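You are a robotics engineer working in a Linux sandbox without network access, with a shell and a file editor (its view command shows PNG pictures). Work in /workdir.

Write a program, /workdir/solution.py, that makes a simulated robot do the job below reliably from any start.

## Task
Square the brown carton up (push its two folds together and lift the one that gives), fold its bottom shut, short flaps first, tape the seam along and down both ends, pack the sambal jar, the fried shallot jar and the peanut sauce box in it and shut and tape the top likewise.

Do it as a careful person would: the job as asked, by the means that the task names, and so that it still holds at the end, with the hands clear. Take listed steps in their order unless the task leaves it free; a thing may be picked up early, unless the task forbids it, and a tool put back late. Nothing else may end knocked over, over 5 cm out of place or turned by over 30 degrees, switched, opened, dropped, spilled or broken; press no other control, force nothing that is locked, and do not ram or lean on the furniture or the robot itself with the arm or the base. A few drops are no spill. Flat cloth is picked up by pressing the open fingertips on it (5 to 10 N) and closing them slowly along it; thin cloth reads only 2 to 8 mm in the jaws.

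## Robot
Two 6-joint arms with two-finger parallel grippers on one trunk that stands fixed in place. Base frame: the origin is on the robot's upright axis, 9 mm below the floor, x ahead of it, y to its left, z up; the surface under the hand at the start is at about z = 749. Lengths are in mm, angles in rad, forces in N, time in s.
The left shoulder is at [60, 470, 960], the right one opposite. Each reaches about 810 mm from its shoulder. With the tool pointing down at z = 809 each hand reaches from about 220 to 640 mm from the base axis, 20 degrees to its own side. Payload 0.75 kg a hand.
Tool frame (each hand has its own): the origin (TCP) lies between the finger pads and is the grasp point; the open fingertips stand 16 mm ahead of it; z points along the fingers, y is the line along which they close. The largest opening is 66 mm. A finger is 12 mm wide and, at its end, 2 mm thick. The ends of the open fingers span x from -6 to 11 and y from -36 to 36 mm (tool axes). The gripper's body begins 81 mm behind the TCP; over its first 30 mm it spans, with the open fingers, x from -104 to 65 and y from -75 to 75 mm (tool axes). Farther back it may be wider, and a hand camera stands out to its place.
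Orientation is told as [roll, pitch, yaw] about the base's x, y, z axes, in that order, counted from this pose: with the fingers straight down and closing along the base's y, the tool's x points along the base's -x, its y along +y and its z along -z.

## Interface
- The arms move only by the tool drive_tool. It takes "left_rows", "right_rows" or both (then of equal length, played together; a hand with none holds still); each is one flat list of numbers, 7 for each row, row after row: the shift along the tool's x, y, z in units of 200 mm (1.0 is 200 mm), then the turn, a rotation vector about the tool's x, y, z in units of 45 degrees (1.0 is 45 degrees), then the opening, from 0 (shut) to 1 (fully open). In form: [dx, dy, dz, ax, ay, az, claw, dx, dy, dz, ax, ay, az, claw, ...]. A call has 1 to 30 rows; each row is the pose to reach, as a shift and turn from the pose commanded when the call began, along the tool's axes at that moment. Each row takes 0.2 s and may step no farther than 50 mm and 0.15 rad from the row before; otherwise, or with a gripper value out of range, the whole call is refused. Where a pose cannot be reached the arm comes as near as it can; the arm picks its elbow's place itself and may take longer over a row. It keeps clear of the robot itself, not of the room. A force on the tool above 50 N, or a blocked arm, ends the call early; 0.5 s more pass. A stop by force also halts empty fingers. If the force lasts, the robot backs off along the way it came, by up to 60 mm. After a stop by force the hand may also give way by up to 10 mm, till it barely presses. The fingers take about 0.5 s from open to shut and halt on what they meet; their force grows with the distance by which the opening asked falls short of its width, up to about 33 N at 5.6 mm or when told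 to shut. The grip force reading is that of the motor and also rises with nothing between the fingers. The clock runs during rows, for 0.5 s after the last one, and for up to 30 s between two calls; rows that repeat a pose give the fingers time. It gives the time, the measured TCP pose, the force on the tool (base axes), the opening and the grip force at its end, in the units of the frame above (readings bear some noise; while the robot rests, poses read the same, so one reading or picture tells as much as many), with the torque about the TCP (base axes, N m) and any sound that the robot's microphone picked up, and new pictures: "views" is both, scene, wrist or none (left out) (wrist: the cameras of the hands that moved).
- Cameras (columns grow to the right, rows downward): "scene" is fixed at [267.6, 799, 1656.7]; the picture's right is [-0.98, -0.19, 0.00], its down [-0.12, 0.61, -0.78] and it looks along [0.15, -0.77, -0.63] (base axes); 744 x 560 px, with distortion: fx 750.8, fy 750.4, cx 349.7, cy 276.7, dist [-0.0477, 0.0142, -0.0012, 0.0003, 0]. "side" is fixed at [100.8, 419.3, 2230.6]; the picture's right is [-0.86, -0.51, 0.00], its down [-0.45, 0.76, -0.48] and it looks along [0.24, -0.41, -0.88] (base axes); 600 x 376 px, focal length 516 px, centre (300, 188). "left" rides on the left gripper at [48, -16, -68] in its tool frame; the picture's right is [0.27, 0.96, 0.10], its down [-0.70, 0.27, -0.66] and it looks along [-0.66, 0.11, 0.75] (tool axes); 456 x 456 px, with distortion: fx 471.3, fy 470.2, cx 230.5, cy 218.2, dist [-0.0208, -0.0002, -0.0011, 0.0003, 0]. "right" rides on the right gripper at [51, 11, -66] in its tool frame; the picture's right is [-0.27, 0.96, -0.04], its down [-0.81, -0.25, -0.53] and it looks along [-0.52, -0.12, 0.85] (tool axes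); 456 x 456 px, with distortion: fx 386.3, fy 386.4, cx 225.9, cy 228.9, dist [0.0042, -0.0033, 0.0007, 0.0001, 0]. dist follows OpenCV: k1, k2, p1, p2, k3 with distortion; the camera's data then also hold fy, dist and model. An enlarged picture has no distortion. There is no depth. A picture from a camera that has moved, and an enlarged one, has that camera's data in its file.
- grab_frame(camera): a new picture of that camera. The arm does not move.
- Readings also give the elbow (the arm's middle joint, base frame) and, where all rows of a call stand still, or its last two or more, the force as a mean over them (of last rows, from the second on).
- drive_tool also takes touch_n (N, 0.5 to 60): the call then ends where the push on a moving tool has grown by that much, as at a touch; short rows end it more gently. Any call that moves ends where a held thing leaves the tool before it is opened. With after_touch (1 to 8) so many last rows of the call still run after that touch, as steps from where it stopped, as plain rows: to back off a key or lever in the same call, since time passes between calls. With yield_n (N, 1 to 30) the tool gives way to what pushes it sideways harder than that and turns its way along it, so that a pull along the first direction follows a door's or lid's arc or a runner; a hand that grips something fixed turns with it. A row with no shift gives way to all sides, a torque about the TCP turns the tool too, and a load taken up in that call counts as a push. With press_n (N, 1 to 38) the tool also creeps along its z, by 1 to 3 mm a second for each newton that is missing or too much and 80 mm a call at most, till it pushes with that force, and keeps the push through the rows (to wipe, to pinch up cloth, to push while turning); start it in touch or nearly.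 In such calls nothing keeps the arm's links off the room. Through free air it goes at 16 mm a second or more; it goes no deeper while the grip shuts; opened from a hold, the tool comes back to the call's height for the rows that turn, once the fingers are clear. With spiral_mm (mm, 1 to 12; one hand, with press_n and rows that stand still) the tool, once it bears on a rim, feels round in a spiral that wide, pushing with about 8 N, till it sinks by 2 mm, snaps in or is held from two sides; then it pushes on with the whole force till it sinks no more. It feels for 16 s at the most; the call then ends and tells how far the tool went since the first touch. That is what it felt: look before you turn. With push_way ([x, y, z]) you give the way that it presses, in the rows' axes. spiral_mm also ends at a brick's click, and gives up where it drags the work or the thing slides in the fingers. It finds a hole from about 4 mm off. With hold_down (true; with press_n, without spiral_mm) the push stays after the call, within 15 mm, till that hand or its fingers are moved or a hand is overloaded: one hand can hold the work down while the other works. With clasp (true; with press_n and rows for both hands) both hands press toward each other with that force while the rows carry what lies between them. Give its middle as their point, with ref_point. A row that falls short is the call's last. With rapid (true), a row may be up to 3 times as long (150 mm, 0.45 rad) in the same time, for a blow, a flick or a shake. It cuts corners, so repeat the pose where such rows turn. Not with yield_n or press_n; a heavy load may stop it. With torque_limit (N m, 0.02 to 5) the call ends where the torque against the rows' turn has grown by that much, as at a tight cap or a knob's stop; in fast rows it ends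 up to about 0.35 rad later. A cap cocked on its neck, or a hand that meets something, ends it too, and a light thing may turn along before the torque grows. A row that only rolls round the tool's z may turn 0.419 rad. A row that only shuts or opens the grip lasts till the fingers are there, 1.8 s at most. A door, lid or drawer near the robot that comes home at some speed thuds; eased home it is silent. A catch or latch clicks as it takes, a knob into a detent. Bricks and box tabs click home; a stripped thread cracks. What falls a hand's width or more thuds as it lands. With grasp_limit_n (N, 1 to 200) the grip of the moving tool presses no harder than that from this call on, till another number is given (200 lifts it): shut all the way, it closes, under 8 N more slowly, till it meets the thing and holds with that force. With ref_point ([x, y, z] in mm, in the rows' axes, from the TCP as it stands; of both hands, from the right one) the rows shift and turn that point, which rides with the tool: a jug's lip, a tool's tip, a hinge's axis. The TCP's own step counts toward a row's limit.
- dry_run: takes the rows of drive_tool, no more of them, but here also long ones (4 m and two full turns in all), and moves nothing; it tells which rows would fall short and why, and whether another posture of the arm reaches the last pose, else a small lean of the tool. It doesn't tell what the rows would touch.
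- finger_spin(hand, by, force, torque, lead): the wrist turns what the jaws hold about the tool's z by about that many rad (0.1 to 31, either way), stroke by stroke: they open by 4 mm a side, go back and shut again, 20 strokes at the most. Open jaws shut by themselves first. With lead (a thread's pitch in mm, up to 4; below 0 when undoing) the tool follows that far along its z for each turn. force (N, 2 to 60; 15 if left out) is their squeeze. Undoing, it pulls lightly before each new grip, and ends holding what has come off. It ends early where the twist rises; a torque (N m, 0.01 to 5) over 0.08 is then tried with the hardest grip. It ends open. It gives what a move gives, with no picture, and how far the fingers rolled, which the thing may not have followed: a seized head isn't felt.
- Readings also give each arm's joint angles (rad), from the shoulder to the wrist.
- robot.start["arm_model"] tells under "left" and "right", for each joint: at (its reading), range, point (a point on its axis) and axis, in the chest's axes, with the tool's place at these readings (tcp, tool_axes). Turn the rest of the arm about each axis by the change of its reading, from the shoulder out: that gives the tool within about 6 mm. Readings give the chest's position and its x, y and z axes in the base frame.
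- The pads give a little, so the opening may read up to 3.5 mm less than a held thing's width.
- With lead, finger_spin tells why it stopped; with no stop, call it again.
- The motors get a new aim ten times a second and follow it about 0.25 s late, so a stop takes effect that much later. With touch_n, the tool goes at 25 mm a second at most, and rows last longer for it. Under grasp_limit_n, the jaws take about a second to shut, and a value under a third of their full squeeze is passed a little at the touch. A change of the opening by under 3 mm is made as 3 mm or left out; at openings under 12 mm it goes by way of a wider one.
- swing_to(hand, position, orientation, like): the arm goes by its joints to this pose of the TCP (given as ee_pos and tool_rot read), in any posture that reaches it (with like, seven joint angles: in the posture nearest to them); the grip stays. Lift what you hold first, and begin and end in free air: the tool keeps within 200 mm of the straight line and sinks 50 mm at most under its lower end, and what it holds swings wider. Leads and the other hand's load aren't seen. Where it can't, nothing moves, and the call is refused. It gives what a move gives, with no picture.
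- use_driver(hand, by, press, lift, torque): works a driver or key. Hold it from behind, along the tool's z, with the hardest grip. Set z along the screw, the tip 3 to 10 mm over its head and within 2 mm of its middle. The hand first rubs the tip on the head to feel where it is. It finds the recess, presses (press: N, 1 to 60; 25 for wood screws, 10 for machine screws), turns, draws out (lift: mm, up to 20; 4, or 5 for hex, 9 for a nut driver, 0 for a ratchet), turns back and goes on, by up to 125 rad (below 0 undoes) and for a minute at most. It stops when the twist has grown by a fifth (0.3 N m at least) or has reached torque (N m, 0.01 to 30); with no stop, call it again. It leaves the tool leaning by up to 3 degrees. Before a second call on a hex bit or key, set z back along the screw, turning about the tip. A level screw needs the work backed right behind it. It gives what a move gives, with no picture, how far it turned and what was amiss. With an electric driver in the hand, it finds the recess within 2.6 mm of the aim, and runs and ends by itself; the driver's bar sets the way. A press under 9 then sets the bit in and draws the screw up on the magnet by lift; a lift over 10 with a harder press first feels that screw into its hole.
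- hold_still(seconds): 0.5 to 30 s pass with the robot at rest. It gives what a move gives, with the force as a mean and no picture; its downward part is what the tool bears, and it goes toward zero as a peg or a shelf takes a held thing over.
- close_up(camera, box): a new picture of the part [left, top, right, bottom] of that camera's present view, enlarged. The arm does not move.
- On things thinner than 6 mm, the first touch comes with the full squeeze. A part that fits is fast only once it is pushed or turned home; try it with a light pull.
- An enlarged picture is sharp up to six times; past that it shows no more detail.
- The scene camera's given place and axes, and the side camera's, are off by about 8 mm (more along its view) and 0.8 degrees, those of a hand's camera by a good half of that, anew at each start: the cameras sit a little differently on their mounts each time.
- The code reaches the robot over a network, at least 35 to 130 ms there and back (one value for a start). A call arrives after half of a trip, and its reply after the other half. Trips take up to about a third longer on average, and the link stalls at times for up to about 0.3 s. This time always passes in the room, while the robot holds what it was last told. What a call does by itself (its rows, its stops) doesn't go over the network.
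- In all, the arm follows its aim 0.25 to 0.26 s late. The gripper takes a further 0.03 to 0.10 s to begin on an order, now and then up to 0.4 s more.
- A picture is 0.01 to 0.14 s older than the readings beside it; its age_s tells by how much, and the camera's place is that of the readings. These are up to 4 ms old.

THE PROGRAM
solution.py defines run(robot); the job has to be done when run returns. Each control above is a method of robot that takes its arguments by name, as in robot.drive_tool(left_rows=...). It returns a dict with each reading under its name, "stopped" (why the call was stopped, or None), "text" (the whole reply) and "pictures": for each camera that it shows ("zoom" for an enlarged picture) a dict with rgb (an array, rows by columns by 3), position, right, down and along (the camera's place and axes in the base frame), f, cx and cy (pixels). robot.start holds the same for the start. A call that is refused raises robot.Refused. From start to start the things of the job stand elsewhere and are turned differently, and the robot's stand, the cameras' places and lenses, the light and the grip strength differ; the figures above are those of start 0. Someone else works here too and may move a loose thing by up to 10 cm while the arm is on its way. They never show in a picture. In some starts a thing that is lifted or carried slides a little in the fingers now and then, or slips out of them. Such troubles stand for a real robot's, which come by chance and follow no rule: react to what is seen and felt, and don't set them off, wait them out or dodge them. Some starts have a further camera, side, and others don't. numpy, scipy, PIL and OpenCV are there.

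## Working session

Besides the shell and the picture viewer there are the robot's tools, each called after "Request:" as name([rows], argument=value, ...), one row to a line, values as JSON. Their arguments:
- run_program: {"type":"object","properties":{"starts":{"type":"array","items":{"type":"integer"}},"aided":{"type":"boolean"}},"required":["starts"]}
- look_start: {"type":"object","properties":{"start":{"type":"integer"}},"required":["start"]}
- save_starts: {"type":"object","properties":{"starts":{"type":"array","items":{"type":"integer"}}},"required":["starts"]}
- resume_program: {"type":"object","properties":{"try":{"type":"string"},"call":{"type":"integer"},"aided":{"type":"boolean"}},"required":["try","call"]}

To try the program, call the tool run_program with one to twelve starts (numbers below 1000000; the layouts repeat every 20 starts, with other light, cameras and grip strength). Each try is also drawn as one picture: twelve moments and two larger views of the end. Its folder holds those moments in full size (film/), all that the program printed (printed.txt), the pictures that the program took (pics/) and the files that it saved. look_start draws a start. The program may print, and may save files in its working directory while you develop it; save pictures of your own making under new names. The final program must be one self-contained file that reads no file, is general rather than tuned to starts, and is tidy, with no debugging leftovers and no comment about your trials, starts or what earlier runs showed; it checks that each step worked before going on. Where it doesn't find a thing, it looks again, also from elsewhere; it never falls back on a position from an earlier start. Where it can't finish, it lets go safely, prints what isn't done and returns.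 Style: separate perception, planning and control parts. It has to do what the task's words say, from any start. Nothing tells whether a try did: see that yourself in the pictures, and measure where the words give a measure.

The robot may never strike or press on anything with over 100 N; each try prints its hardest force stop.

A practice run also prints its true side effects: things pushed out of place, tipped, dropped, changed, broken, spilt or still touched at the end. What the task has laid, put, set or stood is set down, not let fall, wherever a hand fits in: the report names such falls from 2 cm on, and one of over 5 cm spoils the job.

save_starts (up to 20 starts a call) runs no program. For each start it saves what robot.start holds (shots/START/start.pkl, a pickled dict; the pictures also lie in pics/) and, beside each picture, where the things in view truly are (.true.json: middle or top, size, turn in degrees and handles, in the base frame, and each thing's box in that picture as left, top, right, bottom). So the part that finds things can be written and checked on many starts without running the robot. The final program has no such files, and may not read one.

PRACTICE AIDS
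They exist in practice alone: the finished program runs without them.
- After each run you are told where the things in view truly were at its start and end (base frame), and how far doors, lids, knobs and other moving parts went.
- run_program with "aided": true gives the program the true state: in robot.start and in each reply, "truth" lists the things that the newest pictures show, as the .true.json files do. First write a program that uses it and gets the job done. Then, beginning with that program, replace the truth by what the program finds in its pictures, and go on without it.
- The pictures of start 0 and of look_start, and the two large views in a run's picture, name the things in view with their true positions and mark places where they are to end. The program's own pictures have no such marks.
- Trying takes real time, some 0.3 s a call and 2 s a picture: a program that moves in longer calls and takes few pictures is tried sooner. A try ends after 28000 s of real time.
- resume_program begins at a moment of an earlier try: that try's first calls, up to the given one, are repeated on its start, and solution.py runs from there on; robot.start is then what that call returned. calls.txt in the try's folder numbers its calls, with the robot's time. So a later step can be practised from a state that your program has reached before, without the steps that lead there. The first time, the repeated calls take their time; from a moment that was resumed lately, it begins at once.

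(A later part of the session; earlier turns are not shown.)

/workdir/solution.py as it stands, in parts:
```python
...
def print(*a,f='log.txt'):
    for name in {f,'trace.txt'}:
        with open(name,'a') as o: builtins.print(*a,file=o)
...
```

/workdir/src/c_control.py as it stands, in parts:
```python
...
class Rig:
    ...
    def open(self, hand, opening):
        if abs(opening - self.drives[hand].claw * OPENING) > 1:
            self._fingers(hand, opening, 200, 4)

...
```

```bash
cd /workdir && cat src/e_calib.py src/e2_wire.py
```

```text
# ======================================================================================
# Perception: the flat carton, and calibration of arms and cameras on it
# ======================================================================================

class Blank:
    """The flat carton's upper outline. Its frame lies on the table under its middle, with x
    from the short panel's fold to the long panel's."""

    TOP, HALF = 12., vec(170.5, 119.3)
    OFFSET, SKEW = 70., rad(88)      # from the middle of the wall underneath; the short walls' lean

    def __init__(self):
        def short(x, y):
            return x, y, 7.2 + .035 * (x + 170)

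        def long(x, y):
            return x, y, self.TOP

        lines = [(short(-170.3, -42), short(-170.3, 42)), (long(170.5, 46), long(170.5, -46))]
        for corners in ([short(-167.2, 46), short(-167.2, 115.3), short(-32.8, 115.3), short(-32.8, 48)],
                        [long(-27.3, 50), long(-27.3, 119.3), long(167.2, 119.3), long(167.2, 50)]):
            mirrored = [(x, -y, z) for x, y, z in corners[::-1]]
            lines += [*itertools.pairwise(corners), *itertools.pairwise(mirrored)]
        self.points, self.tangents = segments(lines, 6)

    def edges(self, view, pose, reach):
        return Edges(view, apply(pose, self.points), self.tangents @ pose[:3, :3].T, reach, innermost=True)

    def agreement(self, view, pose):
        """How many outline points lie on edges of a view, and what share of those shown."""
        edges = self.edges(view, pose, 2.5)
        hits = edges.hits(apply(pose, self.points))
        return hits, hits / max(1, edges.shown.sum())

    def search(self, view, middle, half, yaws, scales, blur):
        """Pixels of the outline's best match in a view, with the pose that it has there."""
        plan = Plan(middle + self.TOP * UP, half, 4.)
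        _, pose, scale = plan.match(plan.edge_field(view, blur), edge_pattern(self.points, self.tangents), yaws, scales)
        pose = shift(-self.TOP * UP) @ pose
        return view.project(apply(pose, self.points * [scale, scale, 1])), pose

    def sight(self, view, pose, doubt):
        """Shift and turn a view until the carton at this pose lies on its edges; tells whether it does."""
        told, points, error = view.pose, apply(pose, self.points), np.zeros(6)

        def moved(v):
            view.pose = told @ nudge(v)
            return view

        for span, blur in ((12, 6), (4, 3.5)):
            pixels, _ = self.search(view, pose[:3, 3], (340, 340), heading(pose[:, 0]) + rad(np.linspace(-span, span, 9)),
                                    (.94, .97, 1., 1.03, 1.06), blur)
            error, _ = solve(lambda v: (moved(v).project(points) - pixels).ravel(), error, doubt, 30,
                             mean=np.zeros(6), rounds=3, trust=.005)
        for reach in (10, 7, 5, 3):
            edges = self.edges(view, pose, reach)
            error, _ = solve(lambda v: moved(v) and edges.misses(points), error, doubt, reach / 6, mean=np.zeros(6))
        hits, share = self.agreement(view, pose)
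        return hits > 70 and share > .6 and np.abs(error / doubt).max() < 4.5


BLANK = Blank()
FIXED_DOUBT = vec(8, 8, 14, .014, .014, .014)
HAND_DOUBT = vec(10, 10, 10, .06, .06, .06)


def find_blank(view, table):
    """Rough pose of the flat carton anywhere before the robot, or None."""
    told = view.pose
    _, pose = BLANK.search(view, vec(450, -150, table), (420, 640), rad(np.arange(0, 360, 3)), (1.,), 5)
    seen = BLANK.sight(view, pose, HAND_DOUBT)
    view.pose = told
    return pose if seen else None


def calibrate(cameras, views, pose, pose_doubt=vec(25, 25, 15, .05)):
    """Fit the errors of both arms and of the fixed cameras, and the flat carton's pose, to views of it.

    Gives that pose and the views that agree with the result.
    """
    arms, fixed = cameras.rig.arms, list(cameras.fix)
    scales = [pose_doubt, *[Arm.ERROR_SCALE] * 2, *[FIXED_DOUBT] * len(fixed)]
    scale, cuts = np.concatenate(scales), np.cumsum([len(s) for s in scales])[:-1]

    def adopt(unknowns):
        change, *errors = np.split(unknowns, cuts)
        for hand, error in zip(HANDS, errors):
            arms[hand].set_error(error)
        cameras.fix.update(zip(fixed, errors[2:]))
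        return pose @ planar(*change)

    def fit(unknowns, found, softness):
        def misses(v):
            points = apply(adopt(v), BLANK.points)
            return np.concatenate([cameras.place(e.view) and e.misses(points) for e in found])
        return solve(misses, unknowns, scale, softness, mean=0 * scale)[0]

    unknowns, good = 0 * scale, []
    for _ in range(3):
        now = adopt(unknowns)
        good = [v for v in views if cameras.place(v) in good or BLANK.sight(v, now, HAND_DOUBT)]
        if not good:
            break
        found = [BLANK.edges(v, now, 3) for v in good]
        for softness in (20, 3, .7):
            unknowns = fit(unknowns, found, softness)
        good = [v for v in views if BLANK.agreement(cameras.place(v), adopt(unknowns))[1] > .5]
        if len(good) == len(views):
            break
    if good:
        unknowns = fit(unknowns, [BLANK.edges(v, adopt(unknowns), 2.5) for v in good], .4)
    return adopt(unknowns), good


# ======================================================================================
# Perception: finding things by their edges
# ======================================================================================

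def placed(pose, edges):
    """Edges are rows of a point, a tangent and the outward normals of the two faces that meet there."""
    edges = edges @ pose[:3, :3].T
    edges[:, 0] += pose[:3, 3]
    return edges


@functools.cache
def cube_edges(counts):
    axes, rows = np.eye(3), []
    for i, a, b in itertools.product(range(3), (-1, 1), (-1, 1)):
        first, second = a * axes[i - 1], b * axes[i - 2]
        rows += [[first + second + t * axes[i], axes[i], first, second] for t in np.linspace(-1, 1, 2 * counts[i] + 1)[1::2]]
    return np.array(rows)


def box_edges(box, counts):
    edges = cube_edges(tuple(counts)).copy()
    edges[:, 0] *= box.half
    return placed(box.pose, edges)


def ring_edges(pose, centre, radius, count, top=True):
    """The rim of an upright cylinder's top, or else of its foot."""
    out = spin(2, np.arange(count) * 2 * np.pi / count)[:, :3, 0]
    return placed(pose, np.stack([centre + radius * out, np.cross(UP, out), out, 0 * out + UP if top else out], 1))


def flank_edges(pose, radius, heights):
    """Lines up a cylinder's side, of which those on its outline show."""
    out, left, right = (spin(2, rad(np.arange(0, 360, 20) + turn))[:, :3, 0] for turn in (0, 10, -10))
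    return placed(pose, np.concatenate([np.stack([z * UP + radius * out, 0 * out + UP, left, right], 1) for z in heights]))


class Wire:
    """Points on a thing's edges."""

    def __init__(self, thing):
        pose, self.solids = thing.pose, []
        if isinstance(thing, Carton):
            self.solids = thing.panels()
            parts = [box_edges(panel, (panel.half / 7).astype(int)) for panel in self.solids]
            for end, side in np.argwhere(np.abs(thing.flaps) < .4):      # an unbent crease hardly shows
                flap = 4 + 4 * end + side
                for part, sign in ((parts[side], 1), (parts[flap], -1)):
                    part[(sign * part[:, 2:] @ self.solids[flap].pose[:3, 2]).max(1) > .7, 2:] = 0
            for flap in (4 + FAR, 4 + NEAR) if thing.shut(UPPER) else ():  # the tape's edges show instead of the seam
                tip = self.solids[flap].pose[:3, 2]
                parts[flap][(parts[flap][:, 2:] @ tip).max(1) > .7, 0] -= Gun.TAPE / 2 * tip
        elif isinstance(thing, Gun):
            self.solids = [Box(pose @ shift(Gun.ROLL + 29 * UP), vec(45, 45, 23))]
            parts = [ring_edges(pose, Gun.ROLL + 54 * UP, Gun.ROLL_RADIUS, 36),
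                     ring_edges(pose @ shift(Gun.ROLL + 5 * UP) @ spin(1, np.pi), 0, Gun.ROLL_RADIUS, 36)[2:17],
                     ring_edges(pose, Gun.ROLL + 55 * UP, 37, 28),
                     ring_edges(pose, Gun.ROLLER + 26 * UP, Gun.ROLLER_RADIUS, 10),
                     placed(pose, box_edges(Gun.HANDLE, (14, 2, 2)))]
        elif thing.round:
            lid, height = thing.LID * thing.size[0] / 2, thing.size[2]
            parts = [ring_edges(pose, height * UP, lid, 32), ring_edges(pose, (height - 13.5) * UP, lid, 20, top=False)]
            if thing.fallen():
                parts += [flank_edges(pose, lid, height - vec(3, 6, 9, 12)),
                          flank_edges(pose, thing.size[0] / 2, height * np.linspace(.15, .55, 5))]
        else:
            parts = [box_edges(thing.box(), (10, 6, 4))]
        edges = np.concatenate(parts)
        self.points, self.tangents, self.faces = edges[:, 0], edges[:, 1], edges[:, 2:]

    def seen(self, view, others=()):
        """Which points neither the thing itself nor some other boxes hide."""
        facing = np.einsum("nfk,nk->nf", self.faces, unit(view.eye - self.points))
        bend = norm(self.faces[:, 0] - self.faces[:, 1])
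        seen = np.where((bend > .1) & (bend < .5), facing.prod(1) < 0, facing.max(1) > .1)
        for box in (*self.solids, *others):
            seen &= ~box.hides(self.points + .4 * self.faces.sum(1), view.eye)
        return seen


def moved(thing, x, y, yaw):
    return replace(thing, pose=shift(x, y, 0) @ about(thing.pose[:3, 3], yaw * UP) @ thing.pose)


def shows_turn(thing):
    return not isinstance(thing, Good) or not thing.round or thing.fallen()


class Sight:
    """Some views of a place, in which things are looked for. Boxes round other things may be given."""

    def __init__(self, views, place, others=()):
        self.views, self.others, self.fields = views, others, {}
        self.pixels = [norm(view.eye - place) / view.focal[0] for view in views]

    def _field(self, index, cell):
        if (index, cell) not in self.fields:
            view, scale = self.views[index], min(1, self.pixels[index] / cell)
            tones, room = (cv2.resize(image, None, fx=scale, fy=scale, interpolation=cv2.INTER_AREA)
                           for image in (view.tones(.5), np.float32(view.room > 1)))
            self.fields[index, cell] = edge_directions(tones, room > .99, .9), scale
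        return self.fields[index, cell]

    def _likeness(self, index, wire, cell, offsets, every=1):
        """For each offset of a wire, how much of it lies on edges of a view, at a coarseness (mm)."""
        view = self.views[index]
        seen = np.flatnonzero(wire.seen(view, self.others))[::every]
        if not len(seen):
            return np.zeros(len(offsets))
        x, y = view.outline(wire.points[seen], wire.tangents[seen])[1].T
        directions, scale = self._field(index, cell)
        found = sample(directions, (view.project(wire.points[seen] + offsets[:, None]) + .5) * scale - .5)
        return (found * np.c_[x * x - y * y, 2 * x * y]).sum((1, 2))

    def likeness(self, thing, cell, toll=0.):
        """How much of a thing's edges the views have, less a toll for each edge point that they should show."""
        wire = Wire(thing)
        return sum(self._likeness(index, wire, cell, np.zeros((1, 3)))[0] - toll * self._shown(index, wire)
                   for index in range(len(self.views)))

    def _shown(self, index, wire):
        return (wire.seen(self.views[index], self.others) & self.views[index].shows(wire.points, 4)).sum()

    def agreement(self, thing):
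        """How well (up to 1) a thing's edges lie on those of the views; little, if few of them are shown."""
        wire, total, shown = Wire(thing), 0, 0
        for index, view in enumerate(self.views):
            slack = np.array(list(itertools.product((-1.2, 0, 1.2), repeat=2))) @ view.pose[:3, :2].T
            total += self._likeness(index, wire, 1.2, slack).max()
            shown += self._shown(index, wire)
        return total / max(shown, 24)

    def candidates(self, thing, half, yaws, cell, count):
        """The likeliest places for a thing within some half widths of where it is, turned by one of some angles."""
        offsets = Plan(np.zeros(3), half, 1.5 * cell).points.reshape(-1, 3)
        wires = [Wire(moved(thing, 0, 0, yaw)) for yaw in yaws]
        scores = np.array([sum(self._likeness(index, wire, cell, offsets, 1 + len(wire.points) // 400)
                               for index in range(len(self.views))) for wire in wires])
        best, found = scores.max(0), []
        for _ in range(count):
            k = best.argmax()
            found.append(moved(thing, *offsets[k, :2], yaws[scores[:, k].argmax()]))
            best[norm(offsets - offsets[k]) < 5 * cell] = -np.inf
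        return found

    def fit(self, make, doubt, reaches=(6, 4, 2.5, 2)):
        """The thing, made from unknowns with some doubt about zero, whose edges lie best on those of the views.

        Each view may be off by a little on its own.
        """
        count, scale = len(doubt), np.r_[doubt, [1.5] * 2 * len(self.views)]
        unknowns = 0 * scale

        def shifted(points, v):
            return [points + view.pose[:3, :2] @ step for view, step in zip(self.views, v[count:].reshape(-1, 2))]

        def misses(v):
            each = zip(found, shifted(Wire(make(v[:count])).points, v), self.pixels)
            return np.concatenate([edges.misses(points) * min(1, pixel / .7) for edges, points, pixel in each])

        for reach in reaches:
            wire = Wire(make(unknowns[:count]))
            found = [Edges(view, points, wire.tangents, max(2, round(reach / pixel)), wire.seen(view, self.others))
                     for view, points, pixel in zip(self.views, shifted(wire.points, unknowns), self.pixels)]
            tight = np.r_[doubt, scale[count:] * min(1, (2.5 / reach) ** 3)]
            unknowns, _ = solve(misses, unknowns, tight, reach / 4, mean=0 * scale, rounds=1)
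        return make(unknowns[:count])


def surest(sight, things, enough):
    """The thing that agrees best with the views, or None if it does not agree well enough."""
    score, thing = max(((sight.agreement(thing), thing) for thing in things), key=lambda pair: pair[0], default=(0, None))
    return thing if score > enough else None


def redness(views, jar):
    lid = apply(jar.pose, (jar.size[2] - 5) * UP)
    return np.median([sample(view.tones(2), view.project(lid))[1] for view in views if view.shows(lid)] or [0])


def fit_good(sight, good, doubt=3.):
    """A good fitted to the views, with some doubt (mm) about its size."""
    def make(v):
        wider = good.size * [1, 1, 0] * v[3] / good.size[1]
        return replace(moved(good, v[0], v[1], v[2] * shows_turn(good)), size=good.size + wider + v[4] * UP)
    return sight.fit(make, vec(10, 10, .2, doubt, doubt), (4, 3, 2, 2))


def find_jars(views, place, half, fallen=False):
    """Jars within some half widths of a place on the table, the surest first; if asked, those on their sides too."""
    sight, found = Sight(views, place), []
    for height in (70, 80, 75):
        jar = Good("jar", shift(place), vec(54, 54, height), True)
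        found += [fit_good(sight, there) for there in sight.candidates(jar, half, [0], 2.6, 4)]
    for rough in sight.candidates(jar.toppled(), half, rad(np.arange(0, 360, 12)), 3, 6) if fallen else ():
        found.append(fit_good(sight, sight.candidates(rough, (24, 24), rad(np.arange(-20, 21, 4)), 1.6, 1)[0], 1.5))
    jars = []
    for score, jar in sorted(((sight.agreement(jar), jar) for jar in found), key=lambda pair: -pair[0]):
        if score > (.7 if jar.fallen() else .58) and all(gap(jar.box().pose, other.box().pose)[0] > 45 for other in jars):
            jars.append(jar)
    return jars


def find_colour(views, place, half, matches):
    """Where within some half widths of a place on the table the views show most of a colour, given as a test of tints."""
    plan, amount = Plan(place + 25 * UP, half, 5.), 0
    for view in views:
        _, red, yellow = np.moveaxis(view.tones(1), -1, 0)
        mask = np.float32(matches(red, yellow) & (view.room > 0))
        amount = amount + np.sqrt(cv2.GaussianBlur(plan.draw(view, mask), (0, 0), 5))
    return plan.points.reshape(-1, 3)[np.argmax(amount)] - 25 * UP


def find_box(views, place, half):
    """The green box within some half widths of a place on the table, or None."""
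    place = find_colour(views, place, half, lambda red, yellow: (red < -.25) & (yellow > 0))
    sight, found = Sight(views, place), []
    box = Good(BOX, shift(place), vec(85, 50, 40), False)
    for rough in sight.candidates(box, (36, 36), rad(np.arange(0, 180, 6)), 3, 2):
        for wider, higher in itertools.product((.94, 1, 1.06), (.95, 1.05)):
            sized = replace(rough, size=box.size * [wider, wider, higher])
            found.append(fit_good(sight, sight.candidates(sized, (12, 12), rad([-3, 0, 3]), 2, 1)[0]))
    return surest(sight, found, .6)


def fit_gun(sight, gun):
    def make(v):
        return moved(replace(gun, pose=gun.pose @ about(Gun.ROLL, v[3] * (gun.quarters == 1) * UP)), *v[:3])
    return sight.fit(make, vec(10, 10, .1, .1))


def find_gun(views, place, half):
    """The tape gun, found by its roll within some half widths of a place on the table, or None."""
    plan = Plan(place + 55 * UP, half, 3.)
    rims = np.concatenate([ring_edges(np.eye(4), 0, radius, 48) for radius in (37, Gun.ROLL_RADIUS)])
    _, roll, _ = plan.match(sum(plan.edge_field(view, 3) for view in views), edge_pattern(rims[:, 0], rims[:, 1]), [0])
    sight = Sight(views, roll[:3, 3])
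    guns = [Gun(roll @ spin(2, yaw) @ shift(-Gun.ROLL - 55 * UP)) for yaw in rad(np.arange(0, 360, 2))]
    return surest(sight, [fit_gun(sight, max(guns, key=lambda gun: sight.likeness(gun, 3)))], .65)


def find_fallen_gun(views, place, half):
    """The tape gun however it rests, found by its red handle within some half widths of a place on the table, or None."""
    place = find_colour(views, place, half, lambda red, yellow: red > .4 + np.maximum(yellow, .4))
    sight, found = Sight(views, place), []
    for gun in Gun.rests(shift(place)):
        for rough in sight.candidates(gun, (170, 170), rad(np.arange(0, 360, 5)), 5, 1 if gun.quarters == 1 else 3):
            found.append(fit_gun(sight, sight.candidates(rough, (9, 9), rad([-2, 0, 2]), 2, 1)[0]))
    return surest(sight, found, .65)


def find_roller(view, gun):
    """How far a hanging gun's roller is off along the gun's x and z, by the tape round it as seen from ahead; or None."""
    down, across = np.mgrid[-50:51, -75:76]
    points = apply(gun.pose, Gun.ROLLER + np.dstack([down, 0 * down, across]))
    warmth, shown = sample(view.tones(1) @ WARMTH, view.project(points)), view.shows(points)
    if not shown.any():
        return None
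    tape = np.sign(warmth - np.percentile(warmth[shown], [40, 95]).mean()) * shown
    band = np.where((np.abs(across) <= Gun.TAPE / 2) & (down <= Gun.ROLLER_RADIUS), 1, -1)[25:-25, 40:-40]
    _, score, _, (column, row) = cv2.minMaxLoc(cv2.matchTemplate(np.float32(tape), np.float32(band), cv2.TM_CCORR))
    return vec(row - 25, 0, column - 40) if score > .5 * band.size else None


def fit_carton(sight, carton):
    """The carton fitted to the views: its place and, as far as they are free, its skew and its upper flaps."""
    def make(v):
        return replace(moved(carton, *v[:3]), skew=carton.skew + v[3], flaps=carton.flaps + [v[4:], np.zeros(4)])
    stiff = carton.skew > rad(80) or carton.shut(UPPER)
    return sight.fit(make, np.r_[10, 10, .1, vec(.05, .1, .1, .1, .1) * (.02 if stiff else 1)], (7, 5, 3, 2, 2))


def reshaped(sight, carton):
    """The carton in the shape that suits the views best: lying, with any skew; standing, with its upper flaps at any angle."""
    def best(shapes):
        return max([carton, *shapes], key=lambda shape: sight.likeness(shape, 2, .15) + 8 * (shape is carton))

    if not carton.standing():
        return best(replace(carton, skew=skew) for skew in rad(np.arange(-44, 90, 3)))
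    for side in (FAR, NEAR, 0, 2):
        this = np.outer([1, 0], np.arange(4) == side)
        carton = best(replace(carton, flaps=np.where(this, angle, carton.flaps)) for angle in rad(np.arange(-90, 91, 5)))
    return carton


def find_carton(views, guesses, others):
    """The carton at or near one of some guesses of its state, or None."""
    sight = Sight(views, guesses[0].bounds().pose[:3, 3], others)

    def search(shapes, half, yaws, count):
        return [fit_carton(sight, sight.candidates(rough, (6, 6), rad([-1.5, 0, 1.5]), 2, 1)[0])
                for shape in shapes for rough in sight.candidates(shape, (half, half), rad(yaws), 4, count)]

    found = search(guesses, 12, np.arange(-6, 7, 2), 1)
    if not surest(sight, found, .5):
        skewed = [replace(guesses[-1], skew=skew) for skew in rad(np.arange(-15, 80, 15)) if guesses[-1].flaps.max() < rad(60)]
        found += search(guesses + skewed, 120, np.arange(-30, 31, 3), 2)
    if not surest(sight, found, .35):
        found += search(guesses, 240, np.arange(-88, 90, 4), 2)
    return surest(sight, [fit_carton(sight, reshaped(sight, max(found, key=sight.agreement)))], .37)


def tape_contrast(views, carton):
    """Along the upper seam and down both ends, how much warmer the tape's way looks than the board beside it."""
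    x, _, z = Carton.OUTER
    places = [(vec(along_seam, 0, z), UP) for along_seam in range(-90, 91, 20)]
    places += [(vec(end * x, 0, height), end * X) for end in (-1, 1) for height in (40, 24, 8)]
    points, normals = np.swapaxes(places, 0, 1)
    points, contrast = apply(carton.pose, points + np.multiply.outer([[-12, 12], [-42, 42]], Y)[:, :, None]), 0
    for view in views:
        tape, board = sample(view.tones(2) @ WARMTH, view.project(points)).mean(1)
        facing = (unit(view.eye - points[0, 0]) * (normals @ carton.pose[:3, :3].T)).sum(1) > .2
        contrast = np.maximum(contrast, (tape - board) * (facing & view.shows(points).all((0, 1))))
    return contrast


def find_near(sight, thing):
    """A thing of known size and shape within a centimetre or so of where it is thought to be, or None."""
    rough = sight.candidates(thing, (15, 15), rad([-4, -2, 0, 2, 4]) if shows_turn(thing) else [0], 2, 2)
    doubt = vec(10, 10, .1 if shows_turn(thing) else 1e-4)
    return surest(sight, [sight.fit(lambda v: moved(there, *v), doubt, (4, 3, 2, 2)) for there in rough], .44)
```

```bash
cd /workdir && cat > f.sh <<'EOF'
#!/bin/bash
cd /workdir
cat src/a_geometry.py src/b_kinematics.py src/c_control.py src/f_model.py src/d_vision.py src/e_calib.py src/e2*.py src/g_route.py src/h_plan.py src/h2*.py src/i_skills.py src/j_job.py > solution.py; python3 -m py_compile solution.py
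EOF
chmod +x f.sh; ./f.sh; head -40 solution.py; python3 -m pyflakes solution.py 2>&1 | head; python3 - <<'EOF'
import ast,re
s=open('/workdir/solution.py').read()
t=ast.parse(s)
names=set()
for n in ast.walk(t):
    if isinstance(n,(ast.FunctionDef,ast.ClassDef)): names.add(n.name)
    if isinstance(n,ast.Assign):
        for x in ast.walk(n):
            if isinstance(x,ast.Name) and isinstance(x.ctx,ast.Store) and x.id.isupper(): names.add(x.id)
            if isinstance(x,ast.Attribute) and isinstance(x.ctx,ast.Store): names.add(x.attr)
    if isinstance(n,(ast.Import,ast.ImportFrom)):
        for a in n.names: names.add(a.asname or a.name)
for n in sorted(names):
    c=len(re.findall(r'\b'+re.escape(n)+r'\b',s))
    if c<2: print('unused',n)
# duplicates at top level
top=[n.name for n in t.body if isinstance(n,(ast.FunctionDef,ast.ClassDef))]
print([n for n in set(top) if top.count(n)>1])
print(max(len(l) for l in s.splitlines()))
EOF
grep -n "open(\|pickle\|truth\|print(\|start [0-9]\|TODO\|time\." solution.py
```

```text
import collections
import contextlib
import copy
import functools
import itertools
from dataclasses import dataclass, field, replace

import cv2
import numpy as np
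from scipy.spatial.transform import Rotation

# ======================================================================================
# Geometry. Lengths are in mm, angles in rad, poses are 4 x 4 matrices in the base frame.
# ======================================================================================

X, Y, UP = np.eye(3)
HANDS = ("left", "right")
OTHER = {"left": "right", "right": "left"}
rad, deg = np.radians, np.degrees


class Trouble(Exception):
    """A step cannot be planned or did not work."""


class OutOfReach(Trouble):
    """A hand cannot get to where it should."""


def require(condition, complaint, kind=Trouble):
    if not condition:
        raise kind(complaint)


def vec(*values):
    return np.array(values, float)


def norm(v):
    return np.linalg.norm(v, axis=-1)
python3.13: No module named pyflakes
unused run
[]
137
577:    def open(self, hand, opening):
608:        self.open(hand, opening)
2128:        self.rig.open(hand, OPENING)
2320:            self.rig.open(hand, opening)
2773:                print(f"Trying to {name}: {trouble}")
2908:        print("Done: the carton is packed and taped shut.")
2910:        print(f"Giving up, as {trouble}. Not done: {', '.join(name for name, _, _ in steps)}.")
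```

```bash
cd /workdir && cat src/j_job.py && cat exp/real.py && cat src/dev.py
```

```text
# ======================================================================================
# The job
# ======================================================================================

class Job:
    TRIES = 6

    def __init__(self, robot):
        self.rig = Rig(robot)
        self.eyes = Eyes(self.rig)
        self.scene, self.skills = self.eyes.scene, Skills(self.rig, self.eyes)
        self.seams, self.nudge = 0, 0

    def steps(self):
        """Each step's name, the test that tells whether it is done, and what does it."""
        scene = self.scene
        return [("find the things", lambda: scene.corner is not None, self.survey),
                ("set the goods aside", lambda: not plan_parking(scene, self.rig.arms["left"]), self.set_goods_aside),
                ("square the carton up", lambda: abs(scene.carton.skew) < rad(14), self.square_up),
                ("stand it bottom up", lambda: scene.carton.standing(), self.turn_bottom_up),
                ("fold its bottom shut", lambda: scene.carton.folded(), self.fold),
                ("tape its bottom", lambda: self.seams > 0, self.tape),
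                ("stand it upright", lambda: scene.carton.shut(LOWER), self.turn_upright),
                ("open its top", lambda: scene.carton.flaps[UPPER, NEAR] < rad(-30), self.open_up),
                ("pack the jars and the box", lambda: not scene.loose_goods(), self.pack),
                ("fold its top shut", lambda: scene.carton.folded(), self.fold),
                ("tape its top", lambda: self.seams > 1, self.tape),
                ("put the tape gun back", lambda: close_to(scene.gun.pose, scene.gun_home, 25, 15), self.put_gun_back),
                ("take the hands clear", lambda: all(close_to(self.rig.tool(h), REST[h], 50, 30) for h in HANDS), self.stand_clear)]

    def achieve(self, name, done, act):
        self.nudge = 0
        for attempt in range(self.TRIES):
            if done():
                return
            try:
                act()
            except Trouble as trouble:
                print(f"Trying to {name}: {trouble}")
                self.nudge = NUDGES[attempt % len(NUDGES)] if isinstance(trouble, OutOfReach) else 0
                self.skills.back_off()
                if self.scene.corner is not None:
                    self.eyes.review()
        require(done(), f"{self.TRIES} tries to {name} failed")

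    def survey(self):
        for hand in HANDS:
            self.rig.restart(hand)
        self.eyes.survey()

    def set_goods_aside(self, *anyway):
        """Move the goods out of the work zone and to the left hand, which packs them."""
        scene, skills = self.scene, self.skills
        self.eyes.rest("right")
        for there in plan_parking(scene, self.rig.arms["left"], *anyway):
            plan = plan_carry(skills.space("left", there.name), scene.goods[there.name], there)
            for _ in range(3):
                if plan.rating < .12:
                    self.bring_nearer(there.name)
                    plan = plan_carry(skills.space("left", there.name), scene.goods[there.name], there)
            skills.carry(plan)
        self.eyes.find_goods()

    def bring_nearer(self, name):
        plan = plan_handover(self.scene, {h: self.skills.space(h, name) for h in HANDS}, self.scene.goods[name])
        if plan:
            self.eyes.rest(OTHER[plan.hand])
            self.skills.carry(plan)
        else:
            require(name == BOX, f"neither hand reaches the {name}")
            self.skills.pull_box()
            self.eyes.find_box()
        self.eyes.rest("right")

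    def set_gun_aside(self):
        """See to it that the gun lies on its plate, out of the work zone."""
        for _ in range(3):
            if self.scene.gun.quarters:
                self.skills.roll_gun()
                self.eyes.find_gun()
        require(not self.scene.gun.quarters, "the tape gun does not lie as it should")
        goal = plan_gun_aside(self.scene)
        if not close_to(goal, self.scene.gun.pose, 15, 10):
            self.skills.slide_gun(goal)
            self.eyes.find_gun()

    def bring_carton(self, place, distance=25, degrees=9):
        """See to it that the carton is near a place. If a hand has just failed to reach its work, move it a little anyway."""
        scene = self.scene
        self.set_gun_aside()
        goal = station(np.add(place, self.nudge), scene.table)
        for _ in range(4):
            if close_to(scene.carton.base(scene.table), goal, distance, degrees) and not (scene.carton.askew() or self.nudge):
                return
            self.nudge = 0
            if scene.carton.skew > rad(70):
                self.eyes.rest("left")
                self.skills.drag_carton(goal)
            else:
                self.skills.shift_carton(goal @ inv(scene.carton.base(scene.table)) @ scene.carton.pose)
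            self.eyes.find_carton()
        raise Trouble("the carton does not get to its place")

    def square_up(self):
        self.bring_carton(SQUARING)
        self.skills.square_carton()
        self.eyes.find_carton()

    def turn_bottom_up(self):
        self.skills.clasp_carton(station(FOLDING, self.scene.table + Carton.RIM), [-np.pi / 2], 40, (UP, 10 * Y))
        self.eyes.find_carton()

    def fold(self):
        self.bring_carton(FOLDING)
        self.skills.fold_flaps()
        self.eyes.find_carton()

    def tape(self):
        """Tape the upper seam, unless an attempt that was cut short has done so."""
        if not (self.scene.carton.shut(UPPER) and self.eyes.check_tape()):
            self.bring_carton(TAPING, 14, 4)
            heard_whole = self.skills.tape_seam()
            self.eyes.find_gun()
            self.eyes.find_carton()
            require(self.scene.carton.shut(UPPER), "the tape does not hold the flaps down")
            require(heard_whole or self.eyes.check_tape(), "the tape has a gap")
        self.seams += 1

    def turn_upright(self):
        self.bring_carton(TAPING)
        goal = station(FOLDING, self.scene.table + Carton.OUTER[2]) @ spin(0, np.pi)
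        self.skills.clasp_carton(goal, [np.pi, -np.pi], 40, (Y, -15 * UP))
        self.scene.carton = self.scene.carton.turned_over()
        self.eyes.find_carton()

    def open_up(self):
        self.bring_carton(FOLDING)
        self.skills.open_near_flap()
        self.eyes.find_carton()

    def pack(self):
        scene = self.scene
        for name in SLOTS:
            if name not in scene.packed:
                self.bring_carton(FOLDING)
                self.eyes.rest("right")
                good = scene.goods[name]
                plan = plan_packing(self.skills.space("left", name, opening=56), scene.carton, good)
                if plan.pick.rating > .05 and not good.fallen():
                    self.skills.carry(plan)
                    self.eyes.find_packed(name)
                elif not scene.carton.contains(good):
                    self.set_goods_aside(name)
                    return
                scene.packed.append(name)
                self.eyes.find_carton()

    def put_gun_back(self):
        self.bring_carton(FOLDING)
        self.skills.slide_gun(self.scene.gun_home)
        self.eyes.find_gun()

    def stand_clear(self):
        self.eyes.rest(*HANDS)


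def run(robot):
    job = Job(robot)
    steps = job.steps()
    try:
        while steps:
            job.achieve(*steps[0])
            del steps[0]
        print("Done: the carton is packed and taped shut.")
    except (Trouble, robot.Refused) as trouble:
        print(f"Giving up, as {trouble}. Not done: {', '.join(name for name, _, _ in steps)}.")
        with contextlib.suppress(Trouble, robot.Refused):
            job.skills.back_off()
            job.stand_clear()
def note(eyes,kind,V,*more):
    tap=eyes.rig.robot; keep(f'see{tap.n:03}_{kind}',dict(views=V,scene=eyes.scene,off=getattr(eyes,'off',np.eye(4)),truth=tap.truth,true=tap.K,more=more,n=tap.n))
def terr(eyes,t):
    tap=eyes.rig.robot; off=getattr(eyes,'off',np.eye(4))
    if t is None: return 'NONE'
    if not tap.truth: return ints(t.pose[:3,3])
    if isinstance(t,Carton): K=tap.K; return f'e{ints((t.pose-off@K.pose)[:3,3])} y{deg(wrap(heading(t.pose[:,0])-heading(K.pose[:,0]))):.0f} s{deg(t.skew-K.skew):.0f} f{ints(deg(t.flaps[0]-K.flaps[0]))}'
    return min((ints(t.pose[:2,3]-apply(off,g['centre'])[:2]) for n,g in tap.truth.items() if n in GOODS+('red tape gun',)),key=lambda s:norm(vec(*eval(s))))
def spy(eyes):
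    G=globals(); tap=eyes.rig.robot; last=[0]; su=surest
    def s2(sight,things,enough): r=su(sight,things,enough); last[0]=max([sight.agreement(t) for t in things]+[0]); return r
    G['surest']=s2
    fr=find_roller
    def fr2(v,g):
        r=fr(v,g); D=true_gun_in_hand(tap); note(eyes,'roller',[v],g,D); print(f'  [{tap.n}] roller',r,D and ints(apply(D[0],Gun.ROLLER)-Gun.ROLLER),f='see.txt'); return r
    G['find_roller']=fr2
    def wrapf(name):
        f=G[name]
        def g(*a,**k):
            a=(*a,*k.values())
            V=a[0].views if name=='find_near' else a[1] if name=='calibrate' else a[0]; t0=time.process_time()
            if name not in('find_jars','find_box','find_gun') or eyes.scene.corner is not None: note(eyes,name[5:],V,*(a[1:] if name!='calibrate' else (a[0],a[2])),*([a[0].others] if name=='find_near' else []))
            r=f(*a); dt=time.process_time()-t0; cams=''.join(v.camera[0 if v.camera in HANDS else 1] for v in V)
            if name=='calibrate':
                if tap.truth: eyes.off=shift(r[0][:3,3]-(tap.K.base(tap.truth['sambal jar']['foot_top_z'][0])@shift(70,0,0))[:3,3])
                print('calibrated',len(r[1]),len(V),ints(getattr(eyes,'off',np.eye(4))[:3,3]))
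            elif name!='find_fixtures': print(f'  [{tap.n}] {name} {cams} {type(a[1]).__name__[:4]} {last[0]:.2f}',[terr(eyes,t) for t in (r if isinstance(r,list) else [r])],f'{dt:.0f}s',f='see.txt')
            return r
        G[name]=g
    for name in('calibrate','find_near','find_jars','find_box','find_gun','find_carton','find_fixtures'): wrapf(name)
def run(robot):
    tap=Tap(robot)
    if RESUME: job,i,tap.n,T=min((fetch('/workdir/runs/'+p,tap) for p in RESUME.split(',')),key=lambda s:abs(s[0].rig.reading['time']-robot.start['time'])+norm(vec(*s[0].rig.reading['left_ee_pos'])-robot.start['left_ee_pos'])); tap.truth={**T,**{k:dict(t,n=tap.n) for k,t in tap.truth.items()}}; job.rig.reading=robot.start; tap.K=tap.K or job.scene.carton
    else: job,i=Job(tap),0
    tap.rig=job.rig; spy(job.eyes)
    for i,(name,done,act) in list(enumerate(job.steps()))[i:STOP]:
        t0=time.time(); n0=tap.n; s0=len(job.rig.sounds)
        def logged():
            keep(f'state{tap.n}',(job,i,tap.n,tap.truth))
            try: act()
            except Trouble as e: print(f'  @{tap.n}',[(f.name,f.lineno) for f in traceback.extract_tb(e.__traceback__)[2:5]],cstate(tap)); raise
        try: job.achieve(name,done,logged)
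        except Exception as e:
            print(f'{n0}-{tap.n} {name} FAILED',repr(e),[(f.name,f.lineno) for f in traceback.extract_tb(e.__traceback__)[2:]],cstate(tap)); keep('fail',(job,i,tap.n,tap.truth))
            for c in job.eyes.cameras.wide: tap.grab_frame(camera=c)
            return
        S=job.rig.sounds
        print(f'{n0}-{tap.n} {act.__name__} {time.time()-t0:.0f}s',cstate(tap) if 1<i<11 else '',things(tap) if i in(8,) else '',f"rips {S.count('rip')} snaps {S.count('snap')}" if 'tape its' in name else '')

# ---------------- development helpers ----------------
import pickle, time, sys, os, builtins, traceback, io
np.set_printoptions(precision=1, suppress=True, linewidth=200)
def print(*a,f='log.txt'):
    for name in {f,'trace.txt'}:
        with open(name,'a') as o: builtins.print(*a,file=o)
def ints(v): return '('+','.join(str(int(round(x))) for x in v)+')'
class Tap:
    """wraps the robot: counts calls, keeps the truth"""
    def __init__(s,robot,n=0):
        s._r=robot; s.n=n; s.truth={}; s.start=robot.start; s.Refused=robot.Refused; s.rig=None; s.K=None; s._note(robot.start)
    def _note(s,r):
        for t in r.get('truth',[]): s.truth[t['name']]=dict(t,n=s.n)
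        s.K=true_carton(s) or s.K
        odd=[l for l in r['text'].split('\n') if not l.startswith(('left_','right_','chest','time','stops so far','taken')) and 'joints allow' not in l and 'times; it has' not in l and l not in('heard: rip','heard: snap') and l]
        if odd: print('  !!',s.n,odd)
    def __getattr__(s,name):
        f=getattr(s._r,name)
        def call(**kw):
            s.n+=1; r=f(**kw); s._note(r)
            if s.rig and name in('drive_tool','hold_still'):
                s.rig.reading=r; st=[x for x in traceback.extract_stack() if x.name in SKILLS][-1:]
                o=f'[{s.n}] '+''.join(f'{x.name[:6]}:{x.lineno} ' for x in st)+cstate(s)
                for h in HANDS:
                    if h+'_rows' in kw: o+=f" |{h[0]} e{ints(s.rig.lag(h))} p{ints(s.rig.drives[h].push)} o{s.rig.opening(h):.0f}"+(f" tw{deg(s.rig.twist(h)):.0f} F{r[h+'_finger_force']:.0f}" if s.rig.drives[h].held is not None else '')
                if s.rig.drives['right'].held is not None and len(s.rig.drives['right'].held)>5: o+=gstate(s)
                print(o,r.get('heard') or '',f='trace.txt')
            return r
        return call
SKILLS=[n for n in vars(Skills) if n not in('begin','begin_at_carton','space')]
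def fresh(tap): return {k[13:]:t for k,t in tap.truth.items() if k.startswith('brown carton') and t['n']==tap.n}
def true_carton(tap):
    """Carton with z toward its top; None if too little is in view"""
    T=fresh(tap); A={k[13:]:t for k,t in tap.truth.items() if k.startswith('brown carton')}
    ws=sorted([(t['n'],rad(90-(180-t['now'] if k=='back wall' else t['now']))) for k,t in A.items() if k.endswith('wall')]); sk=ws[-1][1] if ws else rad(88)
    sn,cs=np.sin(sk),np.cos(sk)
    loc={'front':(0,71.8),'back':(140*sn,70-140*cs-1.8),'left':(-100+70*sn-1.8*cs,70-70*cs-1.8*sn),'right':(100+70*sn+1.8*cs,70-70*cs+1.8*sn)}; P,Q=[],[]
    for k,t in T.items():
        w=k.split()
        if k=='': P.append((0,71.8,0)); Q.append(t['centre'])
        elif w[-1]=='wall': P.append((*loc[w[0]],0)); Q.append(t['centre'])
        elif w[-1]=='flap': P.append((*loc[w[0]],(48 if w[0] in('front','back') else 44.2)*(1 if w[1]=='top' else -1))); Q.append(t['pivot'])
    P,Q=np.array(P,float),np.array(Q,float)
    if len(P)<3 or np.linalg.svd(P-P.mean(0))[1][1]<15:
        c=T.get('')
        return Carton.lying(planar(*c['centre'][:2],c['centre'][2]-1.8,rad(c['yaw'])),sk) if c and c['centre'][2]-c['foot_top_z'][0]<5 else None
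    R=Rotation.align_vectors(Q-Q.mean(0),P-P.mean(0))[0].as_matrix()
    fl=rad([[A.get(f'{s} {e} flap',{'now':0})['now'] for s in('right','front','left','back')] for e in('top','bottom')])
    K=Carton(frame(R,Q.mean(0)-R@P.mean(0)),fl)
    if R[2,2]<.7: K=K.turned_over(); K.skew=sk
    return K
def cstate(tap):
    K=tap.K
    if K is None: return 'C?'
    return f'C{ints(K.pose[:3,3])} y{deg(heading(K.pose[:,0])):.0f} t{deg(np.arccos(np.clip(K.pose[2,2],-1,1))):.0f} s{deg(K.skew):.0f} f{ints(deg(K.flaps[0]))}'
def true_gun_in_hand(tap):
    g=tap.truth.get('red tape gun')
    if not g or g['n']!=tap.n: return None
    G=tap.rig.tool('right')@inv(Gun.GRASP); c=apply(inv(G),g['centre']); d=c-apply(inv(G),g['handles'][0])
    a=heading(d)-heading((93,18.5)); b=-np.arctan2(d[2],93)
    return shift(c)@spin(2,a)@spin(1,b)@shift(0,0,-29),deg([a,b])
def gstate(tap):
    K=tap.K; D=true_gun_in_hand(tap); G=tap.rig.tool('right')@inv(Gun.GRASP); V=inv(K.pose) if K else np.eye(4)
    return f' rigid{ints(apply(V@G,Gun.ROLLER))}'+(f' true{ints(apply(V@G@D[0],Gun.ROLLER))} tw{ints(D[1])}' if D else '')
def save_view(v,name,points=(),scale=1):
    im=v.rgb[...,::-1].copy()
    if len(points): im[v.room==0]=im[v.room==0]*.7+np.array([60,0,0])
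    if scale!=1: im=cv2.resize(im,None,fx=scale,fy=scale,interpolation=cv2.INTER_CUBIC)
    for P,col in zip(points,((255,0,0),(0,255,0),(0,0,255))):
        for a in (v.project(P)+.5)*scale-.5:
            if np.abs(a).max()<5000: cv2.circle(im,tuple(np.round(a).astype(int)),1,col,-1)
    cv2.imwrite(name+'.png',im)
class Pk(pickle.Pickler):
    def persistent_id(s,o):
        if isinstance(o,type) and globals().get(o.__name__) is o and o.__module__==Rig.__module__: return o.__name__
        if isinstance(o,Tap): return '*robot'
class Un(pickle.Unpickler):
    def persistent_load(s,p): return s.robot if p=='*robot' else globals()[p]
def keep(name,obj):
    with open(name+'.pkl','wb') as f: Pk(f).dump(obj)
def fetch(path,robot=None):
    u=Un(open(path,'rb')); u.robot=robot; return u.load()
GOODS=('fried shallot jar','sambal jar','peanut sauce box')
def things(tap):
    return ' '.join(f"{n.split()[-2][:4]}{ints(t['centre'])}t{t['tilt']}" for n,t in tap.truth.items() if n in GOODS+('red tape gun',))
def _vget(s): return {k:v for k,v in vars(s).items() if k not in('colour','room','cache')}|{'clear':np.packbits(s.room>0,1)}
def _vset(s,d):
    clear=np.unpackbits(d.pop('clear'),1)[:,:d['rgb'].shape[1]]; T=d['told']
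    View.__init__(s,dict(rgb=d['rgb'],f=1,cx=1,cy=1,right=T[:3,0],down=T[:3,1],along=T[:3,2],position=T[:3,3]),d['camera']); vars(s).update(d); s.set_clear(clear)
View.__getstate__=_vget; View.__setstate__=_vset
```

```bash
cd /workdir && python3 - <<'EOF'
p='src/a_geometry.py'
s=open(p).read()
if not s.startswith('"""'):
    s='''"""Erects a flat carton, tapes its bottom, packs two jars and a box in it, and shuts and tapes its top.

The parts, in order: geometry, kinematics, control, models of the things, perception, planning,
skills and the job, which checks each step and tries it again where it did not work.
"""

'''+s
    open(p,'w').write(s)
EOF
./f.sh; grep -A1 -n "^# =====" solution.py | grep -v "=====" | grep "# " ; ls shots | wc -l; for d in shots/*; do ls $d/pics | grep -c side.png; done | sort | uniq -c; cat src/h2_eyes.py
```

```text
19-# Geometry. Lengths are in mm, angles in rad, poses are 4 x 4 matrices in the base frame.
191-# Kinematics
374-# Control
617-# Models of the things
789-# Perception: pictures, edges and model fitting
1036-# Perception: the flat carton, and calibration of arms and cameras on it
1150-# Perception: finding things by their edges
1473-# Perception: the table and what else is on it
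1563-# Planning: clearance and routes through free air
1742-# Planning: where things go
1854-# Planning: how the hands take hold and move
2111-# Control: looking
2308-# Control: the skills
2742-# The job
20
     20 1

# ======================================================================================
# Control: looking
# ======================================================================================

class Eyes:
    """Takes the cameras to where they see the things, and keeps the scene up to date."""

    def __init__(self, rig):
        self.rig, self.cameras, self.scene = rig, Cameras(rig, rig.robot.start), Scene(TABLE_HEIGHT, UNSURVEYED)
        self.last_carton, self.doubted = None, {}

    def rest(self, *hands):
        for hand in hands:
            travel(self.rig, hand, self.rig.arms[hand].joints(REST[hand]), self.scene.boxes())

    def _space(self, hand):
        return Space(self.rig, hand, self.scene.boxes(), opening=OPENING)

    def _view_from(self, hand, posture):
        """A list with the hand's view from a posture; empty if it does not get there."""
        try:
            travel(self.rig, hand, posture, self.scene.boxes())
        except Trouble:
            return []
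        self.rig.open(hand, OPENING)
        return [self.cameras.take(hand)]

    def _look(self, hand, target, ray, distance):
        posture = viewpoint(self.cameras, self._space(hand), target, ray, distance)
        return [] if posture is None else self._view_from(hand, posture)

    def _overview(self, target, radius):
        """Enlarged views from those fixed cameras that see a point."""
        cameras = self.cameras
        return [cameras.enlarge(name, target, radius) for name, wide in cameras.wide.items()
                if cameras.mask_robot(cameras.place(wide)).shows(target)]

    def _search(self, name, hand, place, find, views=()):
        """What a function finds in some views. While it finds nothing, a hand looks at a place from ever other sides."""
        outward = heading(place - self.rig.arms[hand].shoulder)
        found = find(views) if views else None
        for turn, tilt, distance in ((0, 10, 480), (50, 35, 520), (-50, 35, 520), (0, 45, 600)):
            if found is None:
                views = self._look(hand, place, lean(along(outward + rad(turn)), rad(tilt)), distance)
                views += self._overview(place, 260)
                found = find(views) if views else None
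        require(found is not None, f"the {name} is not to be seen")
        return found

    # ---- At the start

    def calibrate(self):
        """Look at the flat carton from all round till all cameras agree on it; gives those views."""
        rig, cameras, scene = self.rig, self.cameras, self.scene

        def find(views):
            return next((pose for pose in (find_blank(view, scene.table) for view in views) if pose is not None), None)

        for seed in range(4):
            self.rest(*HANDS)
            place = station(SQUARING, scene.table)[:3, 3] - 150 * Y
            pose = self._search("carton", "right", place, find, [cameras.take(name) for name in cameras.wide])
            self.rest("right")
            before, views = self._overview(pose[:3, 3], 260), []
            for hand in HANDS:
                postures = viewpoints(cameras, self._space(hand), pose[:3, 3], seed)
                for posture in most_varied(postures, 7 + seed, rig.drives[hand].goal):
                    views += self._view_from(hand, posture)
                self.rest(hand)
            pose, good = calibrate(cameras, before + views + self._overview(pose[:3, 3], 260), pose)
            count = collections.Counter(view.camera for view in good)
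            if all(count[hand] >= 5 for hand in HANDS) and all(count[name] != 1 for name in cameras.wide):
                scene.table, scene.carton = pose[2, 3], Carton.lying(pose @ shift(-Blank.OFFSET * X), Blank.SKEW)
                self.last_carton = copy.deepcopy(scene.carton)
                return good
        raise Trouble("the cameras do not agree on the flat carton")

    def survey(self):
        """Find the things, the table's edges and what else stands on it."""
        scene, around = self.scene, self.calibrate()
        views = [self.cameras.take(name) for name in self.cameras.wide]
        for hand in HANDS:
            for x, y, toward in SURVEY[hand]:
                views += self._look(hand, vec(x, y, scene.table), lean(along(rad(toward)), rad(18)), 540)
            self.rest(hand)
        self.find_goods(views)
        self.find_gun(views)
        things = [scene.carton.base(scene.table), scene.gun.pose, *(good.pose for good in scene.goods.values())]
        scene.corner = find_table_corner(views, np.array(things)[:, :3, 3])
        known = [scene.carton.bounds(), *scene.gun.boxes(), *(good.box() for good in scene.goods.values())]
        scene.fixtures = find_fixtures(views + around, scene.corner, known)

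    # ---- Finding things anew

    def _last_place(self, names):
        known = [self.scene.goods[name].pose[:3, 3] for name in names if name in self.scene.goods]
        return np.mean(known, 0) if known else vec(*GOODS_AREA[0], self.scene.table)

    def find_goods(self, views=()):
        """Find the goods that are not packed yet."""
        if BOX not in self.scene.packed:
            self.find_box(views)
        jars = [name for name in JARS if name not in self.scene.packed]
        if jars:
            self.find_jars(jars, views)

    def find_jars(self, names, views):
        scene = self.scene
        others = [good.box() for good in scene.goods.values() if good.name not in names]

        def find(views):
            for fallen in (False, True):
                jars = [jar for jar in find_jars(views, vec(*GOODS_AREA[0], scene.table), GOODS_AREA[1], fallen)
                        if all(box.distance(jar.box().pose[:3, 3]) > 10 for box in others)]
                if len(jars) >= len(names):
                    return sorted(sorted(jars, key=scene.carton.contains)[:len(names)], key=lambda jar: -redness(views, jar))
            return None

        for name, jar in zip(names, self._search(" or the ".join(names), "left", self._last_place(names), find, views)):
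            scene.goods[name] = replace(jar, name=name)

    def find_box(self, views=()):
        find = functools.partial(find_box, place=vec(*GOODS_AREA[0], self.scene.table), half=GOODS_AREA[1])
        self.scene.goods[BOX] = self._search(BOX, "left", self._last_place([BOX]), find, views)

    def find_packed(self, name):
        """Find a good in the carton, where it was set down."""
        good, others = self.scene.goods[name], self.scene.boxes("table", name)
        self.scene.goods[name] = self._search(
            name, "left", good.pose[:3, 3], lambda views: find_near(Sight(views, good.pose[:3, 3], others), good))

    def find_gun(self, views=()):
        scene = self.scene
        place = vec(*(scene.gun.pose[:2, 3] if scene.gun else GUN_AREA[0]), scene.table)

        def find(views):
            return find_gun(views, place, GUN_AREA[1]) or find_fallen_gun(views, place, (250, 250))

        scene.gun = self._search("tape gun", "right", place, find, views)

    def find_carton(self):
        """Find the carton and its shape: as it is meant to be now, or as it was last seen."""
        scene = self.scene
        middle = scene.carton.bounds().pose[:3, 3]
        for turn, tilt, distance in ((72, 42, 430), (45, 30, 520), (95, 25, 480)):
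            views = [view for hand in HANDS
                     for view in self._look(hand, middle, lean(along(END[hand] * rad(turn)), rad(tilt)), distance)]
            views += self._overview(middle, 230)
            carton = views and find_carton(views, [scene.carton, self.last_carton], scene.boxes("table", "carton"))
            if carton:
                scene.carton, self.last_carton = carton, copy.deepcopy(carton)
                return
        raise Trouble("the carton is not to be seen")

    def review(self):
        self.find_carton()
        self.find_goods()
        self.find_gun()

    # ---- A last look from close by, before a hand takes hold

    def _confirm(self, name, thing, views):
        """A thing as some views have it. One that they miss is doubted, unless it has since been found in the same place."""
        found = find_near(Sight(views, thing.pose[:3, 3]), thing)
        if found is None and (name not in self.doubted or gap(self.doubted[name], thing.pose)[0] > 8):
            self.doubted[name] = thing.pose
            raise Trouble(f"the {name} is not where it was")
        return found or thing

    def check_good(self, name, hand):
        self.scene.goods[name] = self._confirm(name, self.scene.goods[name], [self.cameras.take(hand)])
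        return self.scene.goods[name]

    def check_gun(self):
        self.scene.gun = self._confirm("tape gun", self.scene.gun, [self.cameras.take("right")])
        return self.scene.gun

    def check_carton(self, *hands):
        carton = self.scene.carton
        self._confirm("carton", carton, [*map(self.cameras.take, hands), *self._overview(carton.pose[:3, 3], 230)])

    def check_hold(self):
        """The right hand's pose on the gun that hangs from it, as the left hand sees the roller."""
        view, gun = self.cameras.take("left"), Gun(self.rig.tool("right") @ inv(Gun.GRASP))
        off = find_roller(view, gun)
        if off is None:
            return Gun.GRASP
        tipped = about(Gun.GRASP[:3, 3], np.clip(-off[2] / norm(Gun.ROLLER - Gun.GRASP[:3, 3]), -.1, .1) * Y)
        return inv(shift(Gun.ROLLER + off - apply(tipped, Gun.ROLLER)) @ tipped) @ Gun.GRASP

    def check_tape(self):
        """Whether tape is seen all along the upper seam and down both ends."""
        carton = self.scene.carton
        middle, length = carton.pose[:3, 3], carton.pose[:3, 0]
        views = [view for hand in HANDS for view in self._look(hand, middle, lean(-END[hand] * length, rad(45)), 420)]
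        return np.min(tape_contrast(views + self._overview(middle, 230), carton)) > .14
```

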